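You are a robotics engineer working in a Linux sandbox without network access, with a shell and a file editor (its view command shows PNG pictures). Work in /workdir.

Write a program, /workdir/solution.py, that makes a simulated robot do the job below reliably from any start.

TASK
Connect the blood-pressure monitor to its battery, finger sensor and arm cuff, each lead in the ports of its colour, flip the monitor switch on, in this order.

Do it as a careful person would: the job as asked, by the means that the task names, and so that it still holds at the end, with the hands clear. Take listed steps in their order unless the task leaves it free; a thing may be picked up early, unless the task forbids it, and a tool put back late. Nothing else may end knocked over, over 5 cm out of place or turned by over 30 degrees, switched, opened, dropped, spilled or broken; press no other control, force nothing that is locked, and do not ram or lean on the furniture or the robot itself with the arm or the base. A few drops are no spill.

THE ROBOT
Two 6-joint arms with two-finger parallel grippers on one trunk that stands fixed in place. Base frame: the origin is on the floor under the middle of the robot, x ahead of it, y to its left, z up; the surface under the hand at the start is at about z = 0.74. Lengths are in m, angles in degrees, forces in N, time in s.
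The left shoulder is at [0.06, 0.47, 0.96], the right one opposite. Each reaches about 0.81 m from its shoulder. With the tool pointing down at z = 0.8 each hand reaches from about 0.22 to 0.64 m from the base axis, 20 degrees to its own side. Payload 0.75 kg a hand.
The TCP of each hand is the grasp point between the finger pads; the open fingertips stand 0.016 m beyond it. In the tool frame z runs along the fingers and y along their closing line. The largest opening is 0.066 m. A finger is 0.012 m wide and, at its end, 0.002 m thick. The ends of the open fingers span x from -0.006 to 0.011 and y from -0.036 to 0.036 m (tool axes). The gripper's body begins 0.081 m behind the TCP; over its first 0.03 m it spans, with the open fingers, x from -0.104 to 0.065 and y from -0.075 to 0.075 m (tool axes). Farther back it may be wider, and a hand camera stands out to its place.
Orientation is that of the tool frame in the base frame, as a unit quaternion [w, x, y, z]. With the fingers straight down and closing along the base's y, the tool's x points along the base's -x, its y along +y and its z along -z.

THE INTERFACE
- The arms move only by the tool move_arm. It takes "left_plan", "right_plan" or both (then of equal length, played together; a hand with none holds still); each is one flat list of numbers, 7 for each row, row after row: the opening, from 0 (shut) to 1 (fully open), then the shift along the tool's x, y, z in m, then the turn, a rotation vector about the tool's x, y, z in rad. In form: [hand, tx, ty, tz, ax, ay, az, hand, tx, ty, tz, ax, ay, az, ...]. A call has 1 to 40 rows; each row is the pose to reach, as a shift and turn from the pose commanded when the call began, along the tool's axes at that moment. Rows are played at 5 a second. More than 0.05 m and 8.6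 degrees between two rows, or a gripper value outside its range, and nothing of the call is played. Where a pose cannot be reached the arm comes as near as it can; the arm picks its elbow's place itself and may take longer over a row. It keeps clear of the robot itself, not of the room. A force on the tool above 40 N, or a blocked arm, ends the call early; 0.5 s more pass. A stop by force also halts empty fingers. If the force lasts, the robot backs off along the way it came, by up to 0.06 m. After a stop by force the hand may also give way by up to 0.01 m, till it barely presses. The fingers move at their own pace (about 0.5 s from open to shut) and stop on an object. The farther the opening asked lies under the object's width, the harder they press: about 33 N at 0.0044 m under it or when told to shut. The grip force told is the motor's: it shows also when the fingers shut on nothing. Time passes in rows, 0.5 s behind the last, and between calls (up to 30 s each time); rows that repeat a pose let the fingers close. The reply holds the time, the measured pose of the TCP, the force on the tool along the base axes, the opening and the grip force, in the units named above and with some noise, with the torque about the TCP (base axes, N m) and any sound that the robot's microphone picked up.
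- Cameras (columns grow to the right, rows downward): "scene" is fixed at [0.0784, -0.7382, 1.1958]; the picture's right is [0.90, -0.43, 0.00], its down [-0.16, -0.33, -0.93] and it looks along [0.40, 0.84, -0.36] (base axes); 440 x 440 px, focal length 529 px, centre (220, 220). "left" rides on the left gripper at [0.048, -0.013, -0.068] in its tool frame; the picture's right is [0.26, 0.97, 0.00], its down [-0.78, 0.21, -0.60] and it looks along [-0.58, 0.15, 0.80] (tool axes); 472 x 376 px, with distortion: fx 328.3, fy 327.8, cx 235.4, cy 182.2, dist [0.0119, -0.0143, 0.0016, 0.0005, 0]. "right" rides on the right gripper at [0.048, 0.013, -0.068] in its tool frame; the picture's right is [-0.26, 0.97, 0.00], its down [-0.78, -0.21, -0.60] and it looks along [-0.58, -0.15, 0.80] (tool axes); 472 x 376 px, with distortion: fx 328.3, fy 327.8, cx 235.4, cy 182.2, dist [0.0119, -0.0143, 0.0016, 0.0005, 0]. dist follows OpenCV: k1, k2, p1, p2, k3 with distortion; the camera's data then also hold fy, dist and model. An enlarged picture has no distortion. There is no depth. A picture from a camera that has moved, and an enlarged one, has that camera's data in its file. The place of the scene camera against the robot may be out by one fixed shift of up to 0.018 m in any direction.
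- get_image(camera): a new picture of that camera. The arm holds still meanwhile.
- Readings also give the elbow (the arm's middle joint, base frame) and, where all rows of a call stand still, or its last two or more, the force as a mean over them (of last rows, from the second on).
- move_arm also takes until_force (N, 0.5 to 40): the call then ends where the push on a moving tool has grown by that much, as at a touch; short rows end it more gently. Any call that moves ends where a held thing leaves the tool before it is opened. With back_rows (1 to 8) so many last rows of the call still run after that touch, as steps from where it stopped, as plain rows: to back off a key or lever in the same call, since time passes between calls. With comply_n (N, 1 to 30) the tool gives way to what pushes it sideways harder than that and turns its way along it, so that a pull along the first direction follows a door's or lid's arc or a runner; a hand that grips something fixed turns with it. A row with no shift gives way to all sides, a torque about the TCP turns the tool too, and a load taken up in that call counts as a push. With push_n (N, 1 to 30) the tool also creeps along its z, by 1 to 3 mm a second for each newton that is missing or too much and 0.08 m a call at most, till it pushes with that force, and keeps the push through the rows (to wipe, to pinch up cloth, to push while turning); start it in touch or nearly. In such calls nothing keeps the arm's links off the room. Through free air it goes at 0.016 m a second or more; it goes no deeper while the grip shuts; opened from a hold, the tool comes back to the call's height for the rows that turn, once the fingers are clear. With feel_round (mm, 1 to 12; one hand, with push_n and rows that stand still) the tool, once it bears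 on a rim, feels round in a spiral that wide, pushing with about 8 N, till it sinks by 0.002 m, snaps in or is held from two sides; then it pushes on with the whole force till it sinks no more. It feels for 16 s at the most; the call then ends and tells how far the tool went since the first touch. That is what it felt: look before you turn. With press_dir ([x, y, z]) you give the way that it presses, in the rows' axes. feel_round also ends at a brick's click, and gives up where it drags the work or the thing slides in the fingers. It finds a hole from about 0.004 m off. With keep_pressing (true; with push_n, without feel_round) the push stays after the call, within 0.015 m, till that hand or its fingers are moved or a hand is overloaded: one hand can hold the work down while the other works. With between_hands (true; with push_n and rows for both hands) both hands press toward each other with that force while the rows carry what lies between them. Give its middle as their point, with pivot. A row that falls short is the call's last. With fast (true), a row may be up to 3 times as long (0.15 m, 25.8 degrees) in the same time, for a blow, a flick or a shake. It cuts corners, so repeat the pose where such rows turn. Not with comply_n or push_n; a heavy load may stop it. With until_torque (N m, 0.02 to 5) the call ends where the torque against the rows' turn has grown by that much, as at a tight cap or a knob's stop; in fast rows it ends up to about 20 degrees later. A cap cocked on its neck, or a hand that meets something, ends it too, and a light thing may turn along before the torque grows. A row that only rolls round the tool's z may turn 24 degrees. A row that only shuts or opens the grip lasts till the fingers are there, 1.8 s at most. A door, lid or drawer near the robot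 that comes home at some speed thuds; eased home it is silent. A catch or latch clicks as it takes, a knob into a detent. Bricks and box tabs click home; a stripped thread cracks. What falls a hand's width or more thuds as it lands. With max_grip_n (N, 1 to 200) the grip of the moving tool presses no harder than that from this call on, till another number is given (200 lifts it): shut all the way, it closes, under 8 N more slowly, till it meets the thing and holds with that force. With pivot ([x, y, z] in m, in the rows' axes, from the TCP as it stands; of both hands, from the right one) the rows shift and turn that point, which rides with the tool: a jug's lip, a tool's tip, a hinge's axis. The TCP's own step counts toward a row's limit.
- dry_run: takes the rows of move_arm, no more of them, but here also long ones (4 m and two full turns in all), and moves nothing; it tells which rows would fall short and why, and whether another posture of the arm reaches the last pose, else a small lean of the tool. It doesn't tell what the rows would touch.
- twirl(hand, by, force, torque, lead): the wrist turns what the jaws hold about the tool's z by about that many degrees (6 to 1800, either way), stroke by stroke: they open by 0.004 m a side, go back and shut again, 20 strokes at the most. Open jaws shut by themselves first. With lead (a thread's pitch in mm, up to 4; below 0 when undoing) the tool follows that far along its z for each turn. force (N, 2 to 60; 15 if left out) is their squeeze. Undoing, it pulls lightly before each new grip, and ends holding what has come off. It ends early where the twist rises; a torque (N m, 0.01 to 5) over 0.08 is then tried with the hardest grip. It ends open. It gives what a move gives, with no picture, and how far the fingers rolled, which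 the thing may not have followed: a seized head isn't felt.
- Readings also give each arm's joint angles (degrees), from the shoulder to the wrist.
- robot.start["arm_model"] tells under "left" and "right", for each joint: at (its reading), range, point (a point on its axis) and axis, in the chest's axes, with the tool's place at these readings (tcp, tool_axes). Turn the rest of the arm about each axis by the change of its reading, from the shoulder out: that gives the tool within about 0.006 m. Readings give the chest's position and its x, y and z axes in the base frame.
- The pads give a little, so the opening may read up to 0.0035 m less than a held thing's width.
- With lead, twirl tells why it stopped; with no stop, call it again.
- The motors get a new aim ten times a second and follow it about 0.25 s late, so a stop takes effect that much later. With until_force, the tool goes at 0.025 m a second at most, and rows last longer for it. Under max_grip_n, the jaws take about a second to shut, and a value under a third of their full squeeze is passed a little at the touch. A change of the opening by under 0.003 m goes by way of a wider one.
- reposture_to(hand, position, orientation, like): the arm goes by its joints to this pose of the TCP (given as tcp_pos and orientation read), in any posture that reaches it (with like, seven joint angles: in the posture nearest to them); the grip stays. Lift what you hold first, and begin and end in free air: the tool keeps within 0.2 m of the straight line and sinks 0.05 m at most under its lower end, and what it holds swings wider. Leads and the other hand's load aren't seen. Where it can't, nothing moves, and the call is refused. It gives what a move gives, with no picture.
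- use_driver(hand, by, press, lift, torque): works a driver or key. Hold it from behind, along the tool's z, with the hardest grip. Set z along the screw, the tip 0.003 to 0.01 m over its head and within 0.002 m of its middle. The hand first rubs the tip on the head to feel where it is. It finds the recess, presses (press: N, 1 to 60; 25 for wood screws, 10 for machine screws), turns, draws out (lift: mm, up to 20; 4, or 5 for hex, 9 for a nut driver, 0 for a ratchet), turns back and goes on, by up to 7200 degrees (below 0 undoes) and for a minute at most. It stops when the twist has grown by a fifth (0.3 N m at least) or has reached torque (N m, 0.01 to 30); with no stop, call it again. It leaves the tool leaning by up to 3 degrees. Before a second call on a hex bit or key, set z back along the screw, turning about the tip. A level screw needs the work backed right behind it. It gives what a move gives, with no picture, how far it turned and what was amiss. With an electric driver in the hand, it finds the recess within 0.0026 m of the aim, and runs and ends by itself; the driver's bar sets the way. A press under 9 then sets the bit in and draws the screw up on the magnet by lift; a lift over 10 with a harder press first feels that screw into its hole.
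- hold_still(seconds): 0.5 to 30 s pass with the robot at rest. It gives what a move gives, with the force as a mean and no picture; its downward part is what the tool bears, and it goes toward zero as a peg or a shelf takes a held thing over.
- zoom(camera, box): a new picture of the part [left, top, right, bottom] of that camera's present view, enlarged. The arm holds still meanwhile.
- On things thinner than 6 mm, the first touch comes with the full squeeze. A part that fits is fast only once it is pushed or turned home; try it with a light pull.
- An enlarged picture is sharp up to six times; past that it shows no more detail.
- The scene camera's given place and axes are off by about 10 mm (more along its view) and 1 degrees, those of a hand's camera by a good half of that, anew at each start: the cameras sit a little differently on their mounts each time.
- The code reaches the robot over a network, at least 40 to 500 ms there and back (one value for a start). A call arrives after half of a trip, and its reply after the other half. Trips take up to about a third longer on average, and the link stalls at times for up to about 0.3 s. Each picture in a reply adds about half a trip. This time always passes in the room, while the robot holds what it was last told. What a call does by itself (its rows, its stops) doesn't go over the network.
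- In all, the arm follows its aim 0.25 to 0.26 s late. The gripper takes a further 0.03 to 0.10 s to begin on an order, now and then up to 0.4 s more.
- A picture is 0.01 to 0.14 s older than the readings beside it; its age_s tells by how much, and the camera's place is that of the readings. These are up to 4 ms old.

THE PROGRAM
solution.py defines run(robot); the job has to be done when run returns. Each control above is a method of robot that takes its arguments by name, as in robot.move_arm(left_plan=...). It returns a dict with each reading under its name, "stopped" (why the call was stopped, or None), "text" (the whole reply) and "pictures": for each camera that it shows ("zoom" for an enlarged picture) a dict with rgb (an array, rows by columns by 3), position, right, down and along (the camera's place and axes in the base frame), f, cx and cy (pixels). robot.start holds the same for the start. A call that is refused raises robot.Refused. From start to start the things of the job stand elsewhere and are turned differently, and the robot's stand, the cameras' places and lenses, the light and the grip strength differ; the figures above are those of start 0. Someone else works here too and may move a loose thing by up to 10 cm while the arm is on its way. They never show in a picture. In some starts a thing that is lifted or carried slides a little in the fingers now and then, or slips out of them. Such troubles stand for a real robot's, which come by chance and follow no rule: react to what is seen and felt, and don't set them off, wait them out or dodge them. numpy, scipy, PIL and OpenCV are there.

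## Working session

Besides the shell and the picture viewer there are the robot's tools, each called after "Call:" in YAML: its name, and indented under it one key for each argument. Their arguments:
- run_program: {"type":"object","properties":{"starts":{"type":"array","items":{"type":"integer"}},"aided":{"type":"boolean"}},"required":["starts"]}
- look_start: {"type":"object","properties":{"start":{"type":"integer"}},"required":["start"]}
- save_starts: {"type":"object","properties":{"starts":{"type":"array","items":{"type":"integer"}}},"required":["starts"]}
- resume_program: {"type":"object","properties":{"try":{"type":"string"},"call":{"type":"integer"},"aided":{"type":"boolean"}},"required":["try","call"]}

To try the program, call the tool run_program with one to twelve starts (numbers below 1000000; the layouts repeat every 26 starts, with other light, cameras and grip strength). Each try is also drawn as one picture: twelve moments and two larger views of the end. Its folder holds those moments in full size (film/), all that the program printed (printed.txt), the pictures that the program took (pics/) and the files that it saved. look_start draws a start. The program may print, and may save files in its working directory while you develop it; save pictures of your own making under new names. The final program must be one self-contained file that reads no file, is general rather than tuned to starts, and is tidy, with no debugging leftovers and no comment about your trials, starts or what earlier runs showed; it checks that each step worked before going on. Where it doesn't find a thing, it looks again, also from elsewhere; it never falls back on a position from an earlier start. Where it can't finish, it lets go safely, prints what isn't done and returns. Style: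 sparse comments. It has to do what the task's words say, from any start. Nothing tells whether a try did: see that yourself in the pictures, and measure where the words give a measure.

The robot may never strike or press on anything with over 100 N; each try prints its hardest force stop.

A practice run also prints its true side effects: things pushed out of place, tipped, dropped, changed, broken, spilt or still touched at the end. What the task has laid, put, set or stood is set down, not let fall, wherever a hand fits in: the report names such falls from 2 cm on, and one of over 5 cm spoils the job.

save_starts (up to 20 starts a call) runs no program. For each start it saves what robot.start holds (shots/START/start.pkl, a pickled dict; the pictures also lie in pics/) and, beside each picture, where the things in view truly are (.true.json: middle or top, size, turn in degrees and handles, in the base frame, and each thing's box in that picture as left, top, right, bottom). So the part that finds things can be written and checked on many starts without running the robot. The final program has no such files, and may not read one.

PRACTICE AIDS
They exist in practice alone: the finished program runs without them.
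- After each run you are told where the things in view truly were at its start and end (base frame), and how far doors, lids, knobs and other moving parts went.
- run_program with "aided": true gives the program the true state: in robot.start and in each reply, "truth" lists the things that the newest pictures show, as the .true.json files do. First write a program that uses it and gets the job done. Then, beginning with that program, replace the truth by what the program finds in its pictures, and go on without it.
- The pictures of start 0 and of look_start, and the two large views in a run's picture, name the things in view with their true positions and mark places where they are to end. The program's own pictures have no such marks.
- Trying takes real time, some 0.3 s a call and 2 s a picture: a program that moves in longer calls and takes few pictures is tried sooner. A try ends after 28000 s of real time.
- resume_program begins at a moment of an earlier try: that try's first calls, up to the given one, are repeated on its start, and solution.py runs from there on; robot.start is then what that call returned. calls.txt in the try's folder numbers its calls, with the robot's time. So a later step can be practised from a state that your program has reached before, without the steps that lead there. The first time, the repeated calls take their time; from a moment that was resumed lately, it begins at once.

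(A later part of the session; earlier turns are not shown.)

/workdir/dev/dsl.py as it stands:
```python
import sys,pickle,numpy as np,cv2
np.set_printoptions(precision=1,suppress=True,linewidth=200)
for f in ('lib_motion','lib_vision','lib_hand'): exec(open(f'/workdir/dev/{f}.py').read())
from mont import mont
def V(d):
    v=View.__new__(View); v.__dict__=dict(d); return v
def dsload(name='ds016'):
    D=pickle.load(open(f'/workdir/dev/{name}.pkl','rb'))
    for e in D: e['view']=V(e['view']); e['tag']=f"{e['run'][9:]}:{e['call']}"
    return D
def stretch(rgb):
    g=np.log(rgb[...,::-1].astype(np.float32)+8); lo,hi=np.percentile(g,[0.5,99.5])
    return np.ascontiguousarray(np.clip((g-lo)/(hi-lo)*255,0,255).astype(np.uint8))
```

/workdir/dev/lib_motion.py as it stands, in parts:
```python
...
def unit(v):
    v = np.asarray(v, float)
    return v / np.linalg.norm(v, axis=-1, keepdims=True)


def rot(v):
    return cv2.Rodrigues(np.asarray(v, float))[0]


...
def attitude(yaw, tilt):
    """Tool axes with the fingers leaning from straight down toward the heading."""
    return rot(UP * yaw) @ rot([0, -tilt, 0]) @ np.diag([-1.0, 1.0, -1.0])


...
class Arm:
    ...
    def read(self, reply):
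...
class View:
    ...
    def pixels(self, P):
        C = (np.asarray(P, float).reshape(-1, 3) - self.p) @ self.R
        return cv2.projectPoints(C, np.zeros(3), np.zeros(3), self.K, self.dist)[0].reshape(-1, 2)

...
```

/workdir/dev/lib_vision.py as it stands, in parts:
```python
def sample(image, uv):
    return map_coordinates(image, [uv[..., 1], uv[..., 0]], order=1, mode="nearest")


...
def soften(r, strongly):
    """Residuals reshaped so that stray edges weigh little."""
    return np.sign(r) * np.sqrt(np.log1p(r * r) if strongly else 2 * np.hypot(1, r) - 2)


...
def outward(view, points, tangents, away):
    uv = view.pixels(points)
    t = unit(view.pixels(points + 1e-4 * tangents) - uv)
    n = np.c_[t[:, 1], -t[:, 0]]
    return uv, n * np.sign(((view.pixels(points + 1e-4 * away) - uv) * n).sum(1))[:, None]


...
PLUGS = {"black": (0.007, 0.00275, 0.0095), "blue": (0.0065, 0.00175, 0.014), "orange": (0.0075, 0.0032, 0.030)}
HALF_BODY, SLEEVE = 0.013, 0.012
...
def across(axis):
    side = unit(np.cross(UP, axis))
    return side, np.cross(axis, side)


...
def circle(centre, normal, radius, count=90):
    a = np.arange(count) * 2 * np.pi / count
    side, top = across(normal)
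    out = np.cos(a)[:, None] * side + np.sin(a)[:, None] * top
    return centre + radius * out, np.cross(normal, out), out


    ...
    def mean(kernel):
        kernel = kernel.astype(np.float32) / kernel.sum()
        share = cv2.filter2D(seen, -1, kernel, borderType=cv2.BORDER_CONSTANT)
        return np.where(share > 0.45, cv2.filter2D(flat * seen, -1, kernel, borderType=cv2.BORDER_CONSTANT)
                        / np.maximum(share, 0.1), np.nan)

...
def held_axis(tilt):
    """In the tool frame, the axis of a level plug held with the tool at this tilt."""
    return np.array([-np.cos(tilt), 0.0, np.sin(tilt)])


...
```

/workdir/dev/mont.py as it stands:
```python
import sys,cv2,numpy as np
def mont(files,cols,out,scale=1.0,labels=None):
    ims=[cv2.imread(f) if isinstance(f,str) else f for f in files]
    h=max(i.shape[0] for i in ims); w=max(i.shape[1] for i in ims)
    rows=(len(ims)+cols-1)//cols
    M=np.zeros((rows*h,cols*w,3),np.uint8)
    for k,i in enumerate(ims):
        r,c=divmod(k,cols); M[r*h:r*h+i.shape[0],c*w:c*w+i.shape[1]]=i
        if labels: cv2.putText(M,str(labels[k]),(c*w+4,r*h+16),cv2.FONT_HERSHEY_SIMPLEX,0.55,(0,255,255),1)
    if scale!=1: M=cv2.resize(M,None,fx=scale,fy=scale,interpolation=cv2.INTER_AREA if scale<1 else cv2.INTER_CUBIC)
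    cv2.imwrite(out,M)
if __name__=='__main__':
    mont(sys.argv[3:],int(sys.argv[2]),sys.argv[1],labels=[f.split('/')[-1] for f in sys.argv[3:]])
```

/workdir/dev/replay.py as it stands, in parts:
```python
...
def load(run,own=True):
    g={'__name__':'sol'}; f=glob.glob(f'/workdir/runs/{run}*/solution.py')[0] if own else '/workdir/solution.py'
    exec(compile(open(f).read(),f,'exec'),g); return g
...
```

View /workdir/dev/m.png

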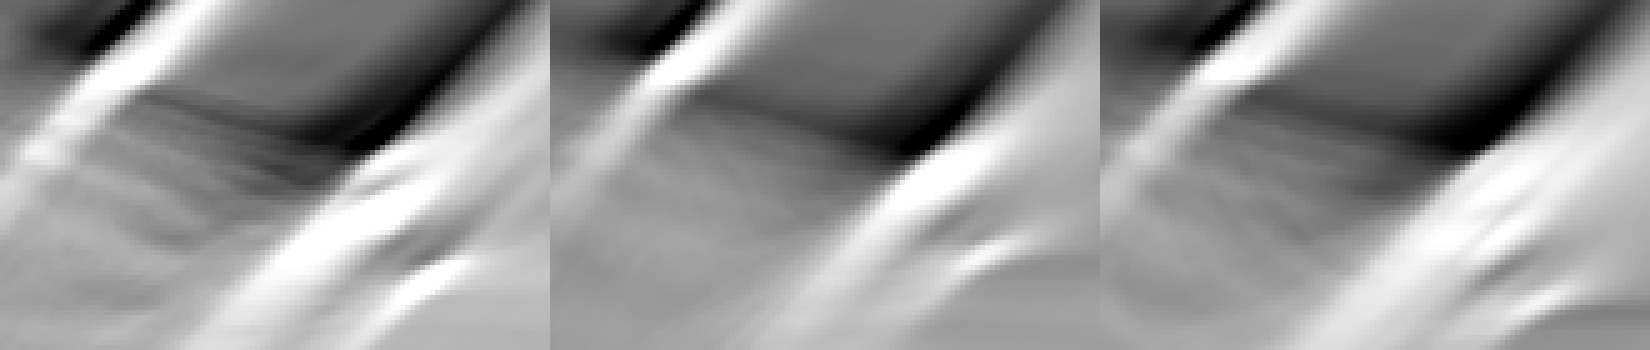

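```bash
cd /workdir/dev; cat > newfit.py <<'E'
PAR=dict(off=14,sig=0.00013,floor=4,win=0.0005)
def edge_field(view, scale):
    """Edge directions as doubled angles, of size near 1 on the crest of any clear edge."""
    log = cv2.GaussianBlur(np.log(view.rgb.astype(np.float32) + PAR['off']), (0, 0), PAR['sig'] * scale)
    field = ((cv2.Sobel(log, -1, 1, 0) + 1j * cv2.Sobel(log, -1, 0, 1)) ** 2).sum(2)
    size, window = np.abs(field), 2 * int(PAR['win'] * scale) + 1
    return field / (cv2.dilate(size, np.ones((window, window))) + PAR['floor'] * np.median(size))


def crest(field, uv, normals):
    return (sample(field, uv) * (normals[..., 0] - 1j * normals[..., 1]) ** 2).real


def plug_edges(view, colour, centre, axis):
    """Points on a plug's rims and flanks as they show from behind, with tangents and outward directions."""
    radius, eye = PLUGS[colour][0], view.p - centre
    toward = unit(eye - (eye @ axis) * axis)
    graze = np.arccos(min(radius / (eye @ toward), 0.9))
    half = np.linspace(-1, 1, 16)
    # Angle round the axis, place along it and radius: front rim, rear rim, the sleeve's foot and its mouth, then flanks.
    arcs = [(graze * half, HALF_BODY, radius), (2.3 * np.linspace(-1, 1, 32), -HALF_BODY, radius),
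            (1.6 * half, -0.0148, 0.00415), (1.3 * half[::2] + 0.09, -0.0252, 0.00205)]
    lines = [(k * graze, 0.011 * half[::2], radius) for k in (-1, 1)]
    lines += [(k * 1.6, -0.021 + 0.0035 * half[::3], 0.0034 + 0.00042 * half[::3]) for k in (-1, 1)]
    a, s, r = np.hstack([np.broadcast_arrays(*part) for part in arcs + lines])[..., None]
    out = np.cos(a) * toward + np.sin(a) * np.cross(axis, toward)
    tangents = np.where(np.arange(len(a))[:, None] < 72, np.cross(axis, out), axis)
    return centre + s * axis + r * out, tangents, out


def fit_close(view, colour, centre, axis, reach, slack):
    """Find a plug in an enlarged picture: its middle, its axis and the share of its edges that fit.

    reach: how far it may be off sideways and upward, and in pitch; slack: how well its distance, pitch, sideways place and yaw are known."""
    scale = view.f / np.linalg.norm(centre - view.p)
    field, (side, top), sight = edge_field(view, scale), across(axis), unit(centre - view.p)
    blurred = cv2.GaussianBlur(field.real, (0, 0), 0.0002 * scale) + 1j * cv2.GaussianBlur(field.imag, (0, 0), 0.0002 * scale)
    a, b, pitches = (np.arange(-(r // step), r // step + 1) * step for r, step in zip(reach, (0.0004, 0.0004, 0.025)))
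    shifts = (a[:, None, None] * side + b[:, None] * unit(np.cross(sight, side))).reshape(-1, 3)
    moves, best = (view.pixels(centre + shifts) - view.pixels(centre))[:, None], []
    for pitch in pitches:
        uv, normals = outward(view, *plug_edges(view, colour, centre, rot(pitch * side) @ axis))
        scores = crest(blurred, uv + moves, normals).mean(1)
        best.append((scores.max(), pitch, shifts[scores.argmax()]))
    _, pitch, shift = max(best, key=lambda b: b[0])
    c, n = centre + shift, rot(pitch * side) @ axis
    for span in (0.0007, 0.0005, 0.0004, 0.0003):
        points, tangents, away = plug_edges(view, colour, c, n)
        uv, normals = outward(view, points, tangents, away)
        s = np.linspace(-1, 1, 21)
        crests = crest(field, uv[:, None] + normals[:, None] * (s * span * scale)[:, None], normals[:, None])
        k = (crests * (1 - 0.4 * s ** 2)).argmax(1)
        edges, weight = uv + normals * (s[k] * span * scale)[:, None], np.clip(crests[np.arange(len(k)), k], 0, 1) * (np.abs(s[k]) < 1)

        def misfit(x):
            R = rot(x[3] * side + x[4] * top)
            off = ((view.pixels(c + x[:3] + (points - c) @ R.T) - edges) * normals).sum(1) / (0.00012 * scale)
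            moved, turned = c + x[:3] - centre, R @ n - axis
            return np.r_[soften(off, True) * weight ** 0.5, np.array([moved @ sight, turned @ top, moved @ side, turned @ side]) / slack]

        fit = least_squares(misfit, np.zeros(5), x_scale=[1e-3] * 3 + [0.05] * 2, max_nfev=15)
        c, n = c + fit.x[:3], rot(fit.x[3] * side + fit.x[4] * top) @ n
    return c, n, crest(field, *outward(view, *plug_edges(view, colour, c, n)))
E
cat > f4.py <<'E'
from dsl import *
import time
exec(open('newfit.py').read())
D=dsload(); A=attitude(0,np.radians(45)); last=None; out=''; res={}
t0=time.time()
for e in D:
    if e['kind']!='held' or e['col'] not in sys.argv[1:]: continue
    v=e['view']; p,R,_=v.hand; v=v.moved(A@R.T,-A@R.T@p)
    if (e['run'],e['id'])!=last or e['call']>lc+25: out+=f"\n{e['tag']:7s}{e['col'][:3]} {np.degrees(e['tilt']):.0f} {e['centre'][[0,2]]*1e3}:"; c0,a0=A@e['centre'],A@held_axis(e['tilt'])
    last=(e['run'],e['id']); lc=e['call']
    c,n,sh=fit_close(v,e['col'],c0,a0,(0.0005,0.007,0.35),(0.002,0.5,0.0004,0.01))
    res[e['tag']]=(v,c,n)
    cc,nn=A.T@c,A.T@n; tip=c+(0.013+PLUGS[e['col']][2])*n
    out+=f" | {np.degrees(np.arctan2(nn[2],-nn[0])):.1f} {c[0]*1e3:.1f} {c[2]*1e3:.1f} {int(sh.mean()*100)}"
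print(out,time.time()-t0); pickle.dump({k:(dict(v.__dict__),c,n) for k,(v,c,n) in res.items()},open('/tmp/res.pkl','wb'))
E
python3 f4.py black blue orange
```

```text
0:86   bla 45 [ 5.5 11.4]: | 45.3 3.1 -11.6 52 | 45.1 3.2 -11.5 41 | 45.1 3.6 -11.5 40 | 44.9 3.5 -11.5 41 | 45.1 3.6 -11.6 41 | 45.0 3.3 -11.5 43 | 44.9 3.2 -11.5 46
0:150  bla 44 [ 4.9 11.5]: | 45.0 3.6 -11.4 50 | 44.5 4.0 -11.4 43 | 44.4 4.4 -11.4 43 | 44.5 4.0 -11.4 45 | 44.4 4.5 -11.5 42 | 44.4 4.0 -11.3 46 | 44.5 4.1 -11.4 47
0:211  blu 44 [ 5.6 11.6]: | 44.7 2.7 -11.4 51 | 44.9 2.7 -11.4 44 | 44.5 2.8 -11.3 41 | 44.3 2.8 -11.3 46 | 44.2 2.8 -11.3 45 | 44.1 2.9 -11.3 49 | 44.1 3.0 -11.4 49
0:278  blu 44 [ 5.4 11.7]: | 47.1 4.2 -12.3 45 | 39.0 3.9 -11.8 46 | 38.6 4.3 -11.7 44 | 36.5 4.0 -11.9 45 | 35.9 4.2 -12.0 47 | 35.8 4.1 -12.0 45 | 36.3 4.6 -12.0 45 | 38.9 4.0 -12.0 47 | 38.2 4.3 -12.0 45 | 38.1 4.1 -11.9 48 | 38.3 4.0 -11.9 46 | 38.2 3.8 -11.9 47 | 38.2 3.8 -11.9 45 | 40.3 4.1 -12.1 45 | 39.5 4.0 -12.0 47 | 39.4 4.3 -12.0 47 | 39.5 3.9 -11.9 48 | 39.6 3.7 -11.9 50 | 39.5 4.0 -12.0 49
0:419  blu 44 [ 5.4 12.7]: | 43.8 4.2 -11.2 61 | 44.2 4.1 -11.1 46 | 43.7 4.7 -11.2 44 | 43.8 4.3 -11.1 47 | 43.8 4.3 -11.1 47 | 43.7 4.6 -11.1 45 | 43.7 4.8 -11.2 43 | 44.5 5.3 -11.1 35
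0:513  blu 45 [ 5.9 10.9]: | 44.5 2.9 -11.2 58 | 44.3 2.8 -11.1 48 | 44.5 3.2 -11.1 44 | 44.3 2.9 -11.1 45 | 44.3 2.7 -11.0 45 | 44.5 3.1 -11.0 45 | 44.5 3.1 -11.1 47
0:583  ora 45 [ 6.1 10.9]: | 45.3 2.4 -10.6 55 | 45.3 2.3 -10.6 54 | 45.4 2.5 -10.7 49 | 45.4 2.5 -10.6 47 | 45.2 2.5 -10.6 53 | 45.3 2.5 -10.6 52 | 45.3 2.3 -10.6 51
11:31  bla 45 [6.  9.9]: | 44.9 3.4 -11.1 44 | 44.5 3.2 -11.0 42 | 44.4 3.2 -11.0 41 | 44.3 3.3 -11.0 39 | 44.4 3.2 -11.0 42 | 44.3 3.1 -11.0 47 | 44.4 2.9 -10.9 48 | 44.3 3.2 -11.1 41 | 44.4 3.3 -11.2 39 | 44.2 3.2 -11.1 41 | 44.0 3.3 -11.1 42 | 44.2 3.0 -11.1 46 | 44.2 2.9 -11.1 47
11:150 bla 17 [ 7.4 17.5]: | 13.4 7.0 -16.3 7
20:31  bla 45 [ 5.9 10.7]: | 45.0 2.1 -10.7 50 | 44.9 2.4 -10.7 43 | 45.0 2.5 -10.7 44 | 44.8 2.5 -10.7 42 | 44.9 2.3 -10.7 47 | 44.9 2.4 -10.7 49 | 45.0 2.4 -10.7 48
20:89  bla 45 [ 5.5 10.9]: | 28.3 5.9 -17.8 37
20:116 bla 45 [ 5. 11.]: | 43.5 4.1 -9.2 47 | 43.1 4.5 -9.1 44 | 43.1 4.4 -9.1 46 | 43.1 4.6 -9.1 47 | 43.1 4.6 -9.1 47 | 43.2 4.3 -9.1 47 | 43.1 4.7 -9.1 49
20:231 blu 44 [ 5.6 12.1]: | 44.0 3.5 -12.2 55 | 43.9 3.6 -12.1 48 | 43.7 3.8 -12.1 51 | 43.7 4.0 -12.2 50 | 43.8 5.0 -12.3 43 | 43.6 3.8 -12.1 51 | 43.7 4.1 -12.2 50
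20:291 blu 45 [ 5.5 12.1]: | 45.9 3.6 -11.9 54 | 45.7 3.5 -11.8 55 | 45.6 3.7 -11.8 59 | 45.6 3.7 -11.8 55 | 45.6 3.7 -11.8 60 | 45.6 3.7 -11.8 59 | 45.6 3.5 -11.7 59
20:357 ora 45 [ 4.7 10.4]: | 45.3 2.7 -10.2 56 | 45.4 2.5 -10.2 51 | 45.3 2.4 -10.1 51 | 45.3 2.4 -10.1 52 | 45.2 2.8 -10.2 52 | 45.2 2.6 -10.1 49 | 45.3 2.3 -10.1 50
20:493 ora 46 [ 5.6 11.4]: | 46.6 4.1 -11.6 57 | 46.6 3.7 -11.5 56 | 46.7 3.4 -11.5 56 | 46.6 3.9 -11.5 57 | 46.6 3.8 -11.5 54 | 46.6 3.5 -11.5 55 | 46.7 3.5 -11.4 55
23:32  bla 45 [ 5.9 10. ]: | 44.5 1.6 -11.5 45 | 44.5 1.7 -11.5 43 | 44.3 1.9 -11.5 43 | 44.4 1.7 -11.5 47 | 44.3 1.9 -11.5 44 | 44.4 1.7 -11.5 46 | 44.4 1.7 -11.5 47
23:94  bla 45 [ 4.5 10.8]: | 50.0 4.6 -12.0 37 | 45.3 4.1 -10.7 42 | 45.1 4.2 -10.7 45 | 45.1 4.1 -10.7 40 | 45.4 3.7 -10.7 45 | 45.2 4.1 -10.7 47 | 45.2 4.2 -10.7 45
23:217 blu 45 [ 5.6 12.4]: | 45.6 2.9 -12.0 51 | 45.6 3.2 -11.9 47 | 45.4 3.3 -11.9 46 | 45.3 3.4 -11.9 48 | 45.3 3.2 -11.9 46 | 45.3 3.1 -11.8 44 | 45.3 3.2 -11.9 45
23:283 blu 44 [ 5.6 11.8]: | 45.1 2.6 -12.2 49 | 44.9 2.6 -12.1 47 | 44.7 2.6 -12.1 47 | 44.7 2.8 -12.1 46 | 44.8 2.9 -12.1 43 | 44.9 3.0 -12.2 39 | 44.7 2.9 -12.1 44 | 44.3 2.3 -12.0 41
23:377 blu 45 [ 4.2 13.9]: | 45.4 5.8 -10.7 51 | 45.2 6.0 -10.6 52 | 46.3 8.3 -10.8 31 | 45.2 6.0 -10.6 49 | 46.0 8.6 -10.9 28 | 46.3 8.1 -10.8 29 | 45.9 9.1 -11.1 30 | 44.9 5.8 -10.6 53 | 44.8 6.0 -10.6 48 | 44.8 6.0 -10.6 47 | 44.8 5.8 -10.6 49 | 44.9 5.9 -10.6 50 | 44.8 6.0 -10.6 50
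23:482 ora 44 [ 3. 12.]: | 45.1 5.5 -10.8 55 | 45.2 5.4 -10.8 53 | 45.2 5.3 -10.7 50 | 45.2 5.4 -10.7 50 | 45.1 5.3 -10.7 53 | 45.1 5.2 -10.7 53 | 45.1 5.1 -10.7 55
23:561 ora 45 [ 4.3 11. ]: | 45.8 4.1 -11.0 29 | 43.3 3.3 -10.0 29 | 43.8 3.3 -10.1 31 | 42.4 3.0 -9.8 27 | 42.3 3.4 -9.8 29 | 43.9 3.6 -10.2 33 | 43.9 3.5 -10.2 32
3:40   bla 45 [24.4 -8. ]: | 55.1 -21.5 -9.3 11
3:69   bla 46 [ 5.9 11.4]: | 44.8 3.6 -10.8 45 | 44.4 3.4 -10.7 47 | 44.3 3.5 -10.7 44 | 44.3 3.6 -10.7 47 | 44.3 3.4 -10.7 48 | 44.4 3.3 -10.6 49 | 44.3 3.4 -10.6 49
3:157  bla 58 [10.4 13.9]: | 52.3 1.7 -13.9 29
3:244  bla 45 [ 6.7 10.6]: | 49.1 2.4 -12.7 34 | 44.5 1.5 -11.4 43 | 44.4 1.8 -11.4 43 | 44.6 2.0 -11.5 42 | 44.6 1.9 -11.4 41 | 44.7 1.6 -11.4 42 | 44.7 1.9 -11.4 42
3:376  blu 46 [ 6.  10.9]: | 46.5 3.0 -11.7 47 | 45.9 2.8 -11.6 43 | 46.3 3.0 -11.7 44 | 46.3 3.1 -11.7 47 | 46.1 2.9 -11.6 46 | 46.2 2.9 -11.7 43 | 46.2 2.8 -11.6 45
3:442  blu 46 [ 6.4 12.5]: | 46.4 3.0 -12.1 47 | 46.1 2.8 -12.0 46 | 46.1 2.5 -11.9 45 | 46.0 3.0 -12.0 48 | 46.0 3.0 -12.0 47 | 46.0 3.0 -12.0 45 | 46.0 3.0 -12.0 48
3:539  ora 45 [ 5.2 10.4]: | 45.9 3.6 -11.1 51 | 45.9 3.6 -11.1 52 | 45.9 3.6 -11.1 52 | 45.7 3.6 -11.1 50 | 45.8 3.6 -11.1 50 | 45.8 3.7 -11.1 49 | 45.9 3.6 -11.1 50
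3:609  ora 43 [ 4.9 10. ]: | 46.6 3.2 -11.3 35 | 44.7 0.9 -11.2 51 | 44.8 0.9 -11.2 49 | 44.7 1.0 -11.2 48 | 44.6 1.0 -11.2 48 | 44.7 1.1 -11.2 49 | 44.6 1.2 -11.2 49
8:34   bla 45 [ 5.5 10.7]: | 44.2 4.1 -10.5 45 | 44.2 4.3 -10.5 43 | 44.1 4.4 -10.5 47 | 40.9 4.3 -9.6 37 | 43.9 4.7 -10.5 47 | 44.0 4.6 -10.6 48 | 44.0 4.5 -10.5 50
8:101  bla 45 [ 5.7 10.9]: | 46.9 4.4 -11.4 47 | 46.5 4.4 -11.4 49 | 46.4 4.4 -11.4 46 | 46.4 4.3 -11.3 46 | 46.4 4.2 -11.3 49 | 46.4 4.1 -11.3 52 | 46.4 4.3 -11.3 47
8:188  blu 45 [ 6.3 12.1]: | 44.5 3.5 -10.9 51 | 44.9 3.4 -10.9 48 | 49.6 3.4 -12.1 41 | 44.6 3.6 -10.9 47 | 44.6 3.5 -10.9 45 | 44.5 3.6 -10.9 46 | 44.5 3.7 -10.9 47
8:252  blu 45 [ 5.5 12.2]: | 44.6 3.2 -10.3 45
8:285  blu 45 [ 4.8 13.3]: | 42.9 4.0 -11.5 45 | 42.3 4.2 -11.5 47 | 42.5 4.2 -11.5 49 | 42.2 4.3 -11.5 50 | 42.3 4.2 -11.5 48 | 42.3 4.2 -11.5 47 | 42.2 4.4 -11.5 49 | 42.1 4.2 -11.5 49 | 42.2 4.2 -11.5 46 | 42.0 4.4 -11.5 48 | 42.0 4.5 -11.5 51 | 42.0 4.3 -11.5 48 | 42.0 4.4 -11.5 49
8:376  ora 45 [ 4.9 12.1]: | 45.5 4.2 -11.2 25 | 46.4 4.5 -11.8 44 | 46.7 4.0 -11.8 45 | 46.2 4.0 -11.7 43 | 46.2 4.2 -11.7 44 | 46.0 4.3 -11.7 41 | 46.0 4.3 -11.7 42 | 43.8 5.4 -9.2 22 | 65.2 4.8 -15.3 28 | 42.6 4.8 -8.9 26 | 62.9 4.0 -14.8 23 | 44.0 5.9 -8.8 21 | 40.6 2.5 -7.7 24 | 31.5 6.1 -4.9 27 | 43.5 3.4 -8.5 24 | 41.7 2.2 -7.9 25 | 40.3 3.9 -8.0 26 | 40.5 4.9 -8.1 24 | 42.7 5.6 -8.8 24
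8:516  ora 45 [ 6.  11.5]: | 50.4 1.1 -12.2 58 | 50.2 1.1 -12.2 51 | 50.4 1.1 -12.2 52 | 52.6 1.5 -12.9 44 | 53.1 1.2 -12.9 42 | 53.3 1.2 -12.9 44 | 50.0 1.1 -12.1 53 | 45.4 1.0 -12.4 53 | 45.4 1.1 -12.4 49 | 45.4 1.2 -12.4 47 | 50.6 1.9 -13.9 34 | 45.5 1.4 -12.4 47 | 45.4 1.2 -12.4 49
8:599  ora 48 [ 6.4 11.8]: | 51.3 4.6 -14.4 30 | 50.2 5.3 -14.6 30 | 50.6 5.4 -14.4 30 | 50.7 4.9 -14.3 31 | 50.9 4.5 -14.2 28 | 50.7 4.5 -14.2 27
8:670  ora 45 [ 4.4 12.8]: | 50.1 4.0 -11.7 39 | 44.9 3.7 -10.3 48 | 44.9 3.7 -10.3 49 | 44.9 3.8 -10.3 48 | 44.9 3.9 -10.3 47 | 44.9 3.8 -10.3 44 | 44.9 3.8 -10.3 45 21.55840492248535
```

```bash
cd /workdir/dev; cat > newfit.py <<'E'
PAR=dict(off=14,sig=0.00013,floor=4,win=0.0005)
def edge_field(view, scale):
    """Edge directions as doubled angles, of size near 1 on the crest of any clear edge."""
    log = cv2.GaussianBlur(np.log(view.rgb.astype(np.float32) + PAR['off']), (0, 0), PAR['sig'] * scale)
    field = ((cv2.Sobel(log, -1, 1, 0) + 1j * cv2.Sobel(log, -1, 0, 1)) ** 2).sum(2)
    size, window = np.abs(field), 2 * int(PAR['win'] * scale) + 1
    return field / (cv2.dilate(size, np.ones((window, window))) + PAR['floor'] * np.median(size))


def crest(field, uv, normals):
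    return (sample(field, uv) * (normals[..., 0] - 1j * normals[..., 1]) ** 2).real


def plug_edges(view, colour, centre, axis):
    """Points on a plug's rims and flanks as they show from behind, with tangents and outward directions."""
    radius, eye = PLUGS[colour][0], view.p - centre
    toward = unit(eye - (eye @ axis) * axis)
    graze = np.arccos(min(radius / (eye @ toward), 0.9))
    half = np.linspace(-1, 1, 16)
    # Angle round the axis, place along it and radius: front rim, rear rim, the sleeve's foot and its mouth, then flanks.
    arcs = [(graze * half, HALF_BODY, radius), (2.3 * np.linspace(-1, 1, 32), -HALF_BODY, radius),
            (1.6 * half, -0.0148, 0.00415), (1.3 * half[::2] + 0.09, -0.0252, 0.00205)]
    lines = [(k * graze, 0.011 * half[::2], radius) for k in (-1, 1)]
    lines += [(k * 1.6, -0.021 + 0.0035 * half[::3], 0.0034 + 0.00042 * half[::3]) for k in (-1, 1)]
    a, s, r = np.hstack([np.broadcast_arrays(*part) for part in arcs + lines])[..., None]
    out = np.cos(a) * toward + np.sin(a) * np.cross(axis, toward)
    tangents = np.where(np.arange(len(a))[:, None] < 72, np.cross(axis, out), axis)
    return centre + s * axis + r * out, tangents, out


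def fit_close(view, colour, centre, axis, reach, slack):
    scale = view.f / np.linalg.norm(centre - view.p)
    field, (side, top), sight = edge_field(view, scale), across(axis), unit(centre - view.p)
    blurred = gaussian_filter(field, 0.0002 * scale)
    a, b, pitches = (np.arange(-(r // step), r // step + 1) * step for r, step in zip(reach, (0.0004, 0.0004, 0.025)))
    shifts = (a[:, None, None] * side + b[:, None] * unit(np.cross(sight, side))).reshape(-1, 3)
    moves, guesses = (view.pixels(centre + shifts) - view.pixels(centre))[:, None], []
    for pitch in pitches:
        uv, normals = outward(view, *plug_edges(view, colour, centre, rot(pitch * side) @ axis))
        scores = crest(blurred, uv + moves, normals).mean(1)
        guesses.append((scores.max(), centre + shifts[scores.argmax()], rot(pitch * side) @ axis))

    def refine(c, n):
        for span in (0.0008, 0.0006, 0.0004, 0.0004, 0.0003):
            points, tangents, away = plug_edges(view, colour, c, n)
            uv, normals = outward(view, points, tangents, away)
            s = np.linspace(-1, 1, 21)
            crests = crest(field, uv[:, None] + normals[:, None] * (s * span * scale)[:, None], normals[:, None])
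            k = (crests * (1 - 0.4 * s ** 2)).argmax(1)
            weight = np.clip(crests[np.arange(len(k)), k], 0, 1) ** 0.5 * (np.abs(s[k]) < 1)
            moves = [*np.eye(3), np.cross(side, points - c), np.cross(top, points - c)]
            J = np.array([((view.pixels(points + 1e-4 * m) - uv) * normals).sum(1) for m in moves]).T / 1e-4 / scale
            P = np.array([[*sight, 0, 0], [0, 0, 0, -1, 0], [*side, 0, 0], [0, 0, 0, 0, 1]])
            known = np.array([(c - centre) @ sight, (n - axis) @ top, (c - centre) @ side, (n - axis) @ side])
            x = np.zeros(5)
            for _ in range(5):
                w = weight / np.hypot(0.00012, J @ x - s[k] * span)
                x = np.linalg.lstsq(np.vstack([J * w[:, None], P / np.c_[slack,]]), np.r_[s[k] * span * w, -known / slack], rcond=None)[0]
            c, n = c + x[:3], rot(x[3] * side + x[4] * top) @ n
        return c, n, crest(field, *outward(view, *plug_edges(view, colour, c, n))).mean()

    return max((refine(c, n) for _, c, n in sorted(guesses, key=lambda g: -g[0])[:8]), key=lambda f: f[2])
E
sed -i '1i from scipy.ndimage import gaussian_filter' newfit.py; sed -i 's/P \/ np.c_\[slack,\]/P \/ np.array(slack)[:, None]/' newfit.py
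sed -i 's/out+=f" | {np.degrees(np.arctan2(nn\[2\],-nn\[0\])):.1f} {c\[0\]\*1e3:.1f} {c\[2\]\*1e3:.1f} {int(sh.mean()\*100)}"/out+=f" {np.degrees(np.arctan2(nn[2],-nn[0])):.1f}({int(sh*100)})"/' f4.py; python3 f4.py black blue orange
```

```text
0:86   bla 45 [ 5.5 11.4]: 45.3(52) 45.0(41) 44.9(40) 44.9(42) 45.1(41) 45.0(43) 44.9(46)
0:150  bla 44 [ 4.9 11.5]: 45.0(50) 44.5(43) 44.4(43) 44.4(45) 44.3(42) 44.4(46) 44.4(47)
0:211  blu 44 [ 5.6 11.6]: 44.7(51) 44.9(44) 44.5(41) 44.3(46) 44.2(45) 44.1(49) 44.1(49)
0:278  blu 44 [ 5.4 11.7]: 43.8(55) 39.0(46) 38.6(44) 36.5(45) 35.9(47) 35.8(46) 36.3(45) 38.8(47) 38.2(45) 38.2(48) 38.2(46) 38.2(47) 38.2(45) 40.3(45) 39.5(47) 39.4(47) 39.5(48) 39.6(50) 39.5(49)
0:419  blu 44 [ 5.4 12.7]: 43.8(61) 44.2(46) 43.7(44) 43.8(48) 43.8(47) 43.8(46) 43.6(43) 43.9(47)
0:513  blu 45 [ 5.9 10.9]: 44.5(58) 44.2(48) 44.3(46) 44.3(45) 44.2(46) 44.5(45) 44.5(47)
0:583  ora 45 [ 6.1 10.9]: 45.3(55) 45.3(54) 45.4(49) 45.3(48) 45.2(53) 45.2(53) 45.3(51)
11:31  bla 45 [6.  9.9]: 44.9(44) 44.5(43) 44.4(41) 44.3(40) 44.4(42) 44.3(47) 44.4(48) 44.3(41) 44.4(39) 44.2(41) 44.0(42) 44.2(46) 44.1(48)
11:150 bla 17 [ 7.4 17.5]: 23.6(7)
20:31  bla 45 [ 5.9 10.7]: 45.0(50) 44.9(43) 44.9(45) 44.9(42) 44.9(47) 44.9(49) 45.0(48)
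20:89  bla 45 [ 5.5 10.9]: 28.3(37)
20:116 bla 45 [ 5. 11.]: 43.6(47) 43.1(44) 43.1(46) 43.1(47) 43.1(48) 43.1(47) 43.1(49)
20:231 blu 44 [ 5.6 12.1]: 44.0(55) 43.8(49) 43.7(52) 43.7(50) 43.8(43) 43.6(52) 43.6(52)
20:291 blu 45 [ 5.5 12.1]: 45.9(54) 45.8(55) 45.6(60) 45.6(55) 45.6(60) 45.6(59) 45.6(59)
20:357 ora 45 [ 4.7 10.4]: 45.2(56) 45.4(52) 45.3(51) 45.3(52) 45.2(52) 45.2(49) 45.3(50)
20:493 ora 46 [ 5.6 11.4]: 46.6(57) 46.7(56) 46.7(56) 46.6(57) 46.6(54) 46.6(55) 46.7(55)
23:32  bla 45 [ 5.9 10. ]: 44.5(45) 44.3(44) 44.2(44) 44.4(47) 44.2(45) 44.3(47) 44.3(47)
23:94  bla 45 [ 4.5 10.8]: 45.4(42) 45.4(43) 45.1(45) 45.0(41) 45.3(45) 45.2(47) 45.2(45)
23:217 blu 45 [ 5.6 12.4]: 45.6(51) 45.6(48) 45.4(46) 45.3(48) 45.3(46) 45.3(44) 45.3(45)
23:283 blu 44 [ 5.6 11.8]: 45.1(49) 44.9(47) 44.7(47) 44.7(46) 44.8(43) 44.7(41) 44.6(46) 44.3(41)
23:377 blu 45 [ 4.2 13.9]: 45.5(51) 45.2(52) 45.2(50) 45.2(49) 45.2(49) 45.2(51) 45.1(50) 44.9(53) 44.8(48) 44.8(48) 44.9(49) 44.8(50) 44.8(50)
23:482 ora 44 [ 3. 12.]: 45.1(55) 45.2(53) 45.2(50) 45.2(50) 45.1(53) 45.1(53) 45.1(55)
23:561 ora 45 [ 4.3 11. ]: 43.9(34) 44.4(32) 43.9(31) 44.1(32) 43.9(31) 44.1(33) 44.0(33)
3:40   bla 45 [24.4 -8. ]: 54.4(12)
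3:69   bla 46 [ 5.9 11.4]: 44.8(45) 44.4(47) 44.3(44) 44.3(47) 44.3(48) 44.3(49) 44.4(49)
3:157  bla 58 [10.4 13.9]: 49.3(32)
3:244  bla 45 [ 6.7 10.6]: 44.7(42) 44.5(43) 44.4(44) 44.6(42) 44.8(41) 44.6(44) 44.8(43)
3:376  blu 46 [ 6.  10.9]: 46.5(47) 46.1(43) 46.2(44) 46.3(47) 46.1(46) 46.2(43) 46.3(44)
3:442  blu 46 [ 6.4 12.5]: 46.4(48) 46.1(46) 46.1(45) 46.0(48) 46.0(47) 46.0(45) 46.0(48)
3:539  ora 45 [ 5.2 10.4]: 45.9(52) 45.9(52) 45.9(52) 45.7(50) 45.8(50) 45.9(49) 45.9(50)
3:609  ora 43 [ 4.9 10. ]: 45.1(53) 44.7(51) 44.8(49) 44.7(48) 44.5(49) 44.6(49) 44.6(49)
8:34   bla 45 [ 5.5 10.7]: 44.2(46) 44.2(43) 44.1(47) 44.1(46) 43.9(47) 44.1(48) 44.0(50)
8:101  bla 45 [ 5.7 10.9]: 46.9(47) 46.5(49) 46.4(46) 46.4(46) 46.4(49) 46.4(52) 46.4(47)
8:188  blu 45 [ 6.3 12.1]: 44.5(51) 44.9(48) 44.6(46) 44.6(47) 44.6(45) 44.5(46) 44.5(47)
8:252  blu 45 [ 5.5 12.2]: 44.7(45)
8:285  blu 45 [ 4.8 13.3]: 42.9(45) 42.4(47) 42.5(49) 42.3(50) 42.2(48) 42.3(47) 42.2(50) 42.1(49) 42.2(46) 42.0(48) 42.0(51) 42.0(48) 42.0(49)
8:376  ora 45 [ 4.9 12.1]: 45.2(25) 44.3(45) 46.6(45) 46.2(43) 44.1(44) 44.2(42) 44.1(42) 41.9(23) 65.2(28) 42.8(26) 43.2(24) 42.8(25) 42.9(25) 42.2(27) 42.9(25) 64.0(23) 40.3(26) 40.3(24) 42.7(24)
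8:516  ora 45 [ 6.  11.5]: 50.5(58) 50.3(50) 50.4(52) 50.2(49) 50.3(48) 50.3(53) 50.0(53) 45.4(53) 45.4(49) 45.4(47) 45.4(47) 45.5(46) 45.4(49)
8:599  ora 48 [ 6.4 11.8]: 48.8(51) 50.0(44) 48.8(51) 48.7(48) 48.6(47) 48.6(49)
8:670  ora 45 [ 4.4 12.8]: 44.9(54) 44.9(48) 44.9(48) 44.9(48) 44.9(47) 44.9(45) 44.9(45) 24.9772469997406
```

```bash
cd /workdir/dev; cat > f5.py <<'E'
from dsl import *
exec(open('newfit.py').read())
res=pickle.load(open('/tmp/res.pkl','rb')); D=dsload(); E={e['tag']:e for e in D}
ims=[];T=[]
for a in sys.argv[1:]:
    t,k=(a.split('+')+['0'])[:2]; i=[e['tag'] for e in D].index(t)+int(k); e=D[i]; T.append(e['tag'])
    d,c,n=res[e['tag']]; v=V(d)
    u=v.pixels(c-0.008*n)[0].astype(int); x0,y0=np.clip(u-130,0,[472-260,376-260])
    im=cv2.resize(stretch(v.rgb[y0:y0+260,x0:x0+260]),None,fx=2,fy=2,interpolation=cv2.INTER_CUBIC)
    for q in (v.pixels(plug_edges(v,e['col'],c,n)[0])-[x0,y0]+.25)*2: cv2.circle(im,tuple(np.round(q).astype(int)),1,(0,255,0),-1)
    ims.append(im)
mont(ims,3,'m.png',labels=T)
E
python3 f5.py 23:561+1 8:376 8:376+2 8:376+8 3:157 8:599+1
```

```text
(no output)
```

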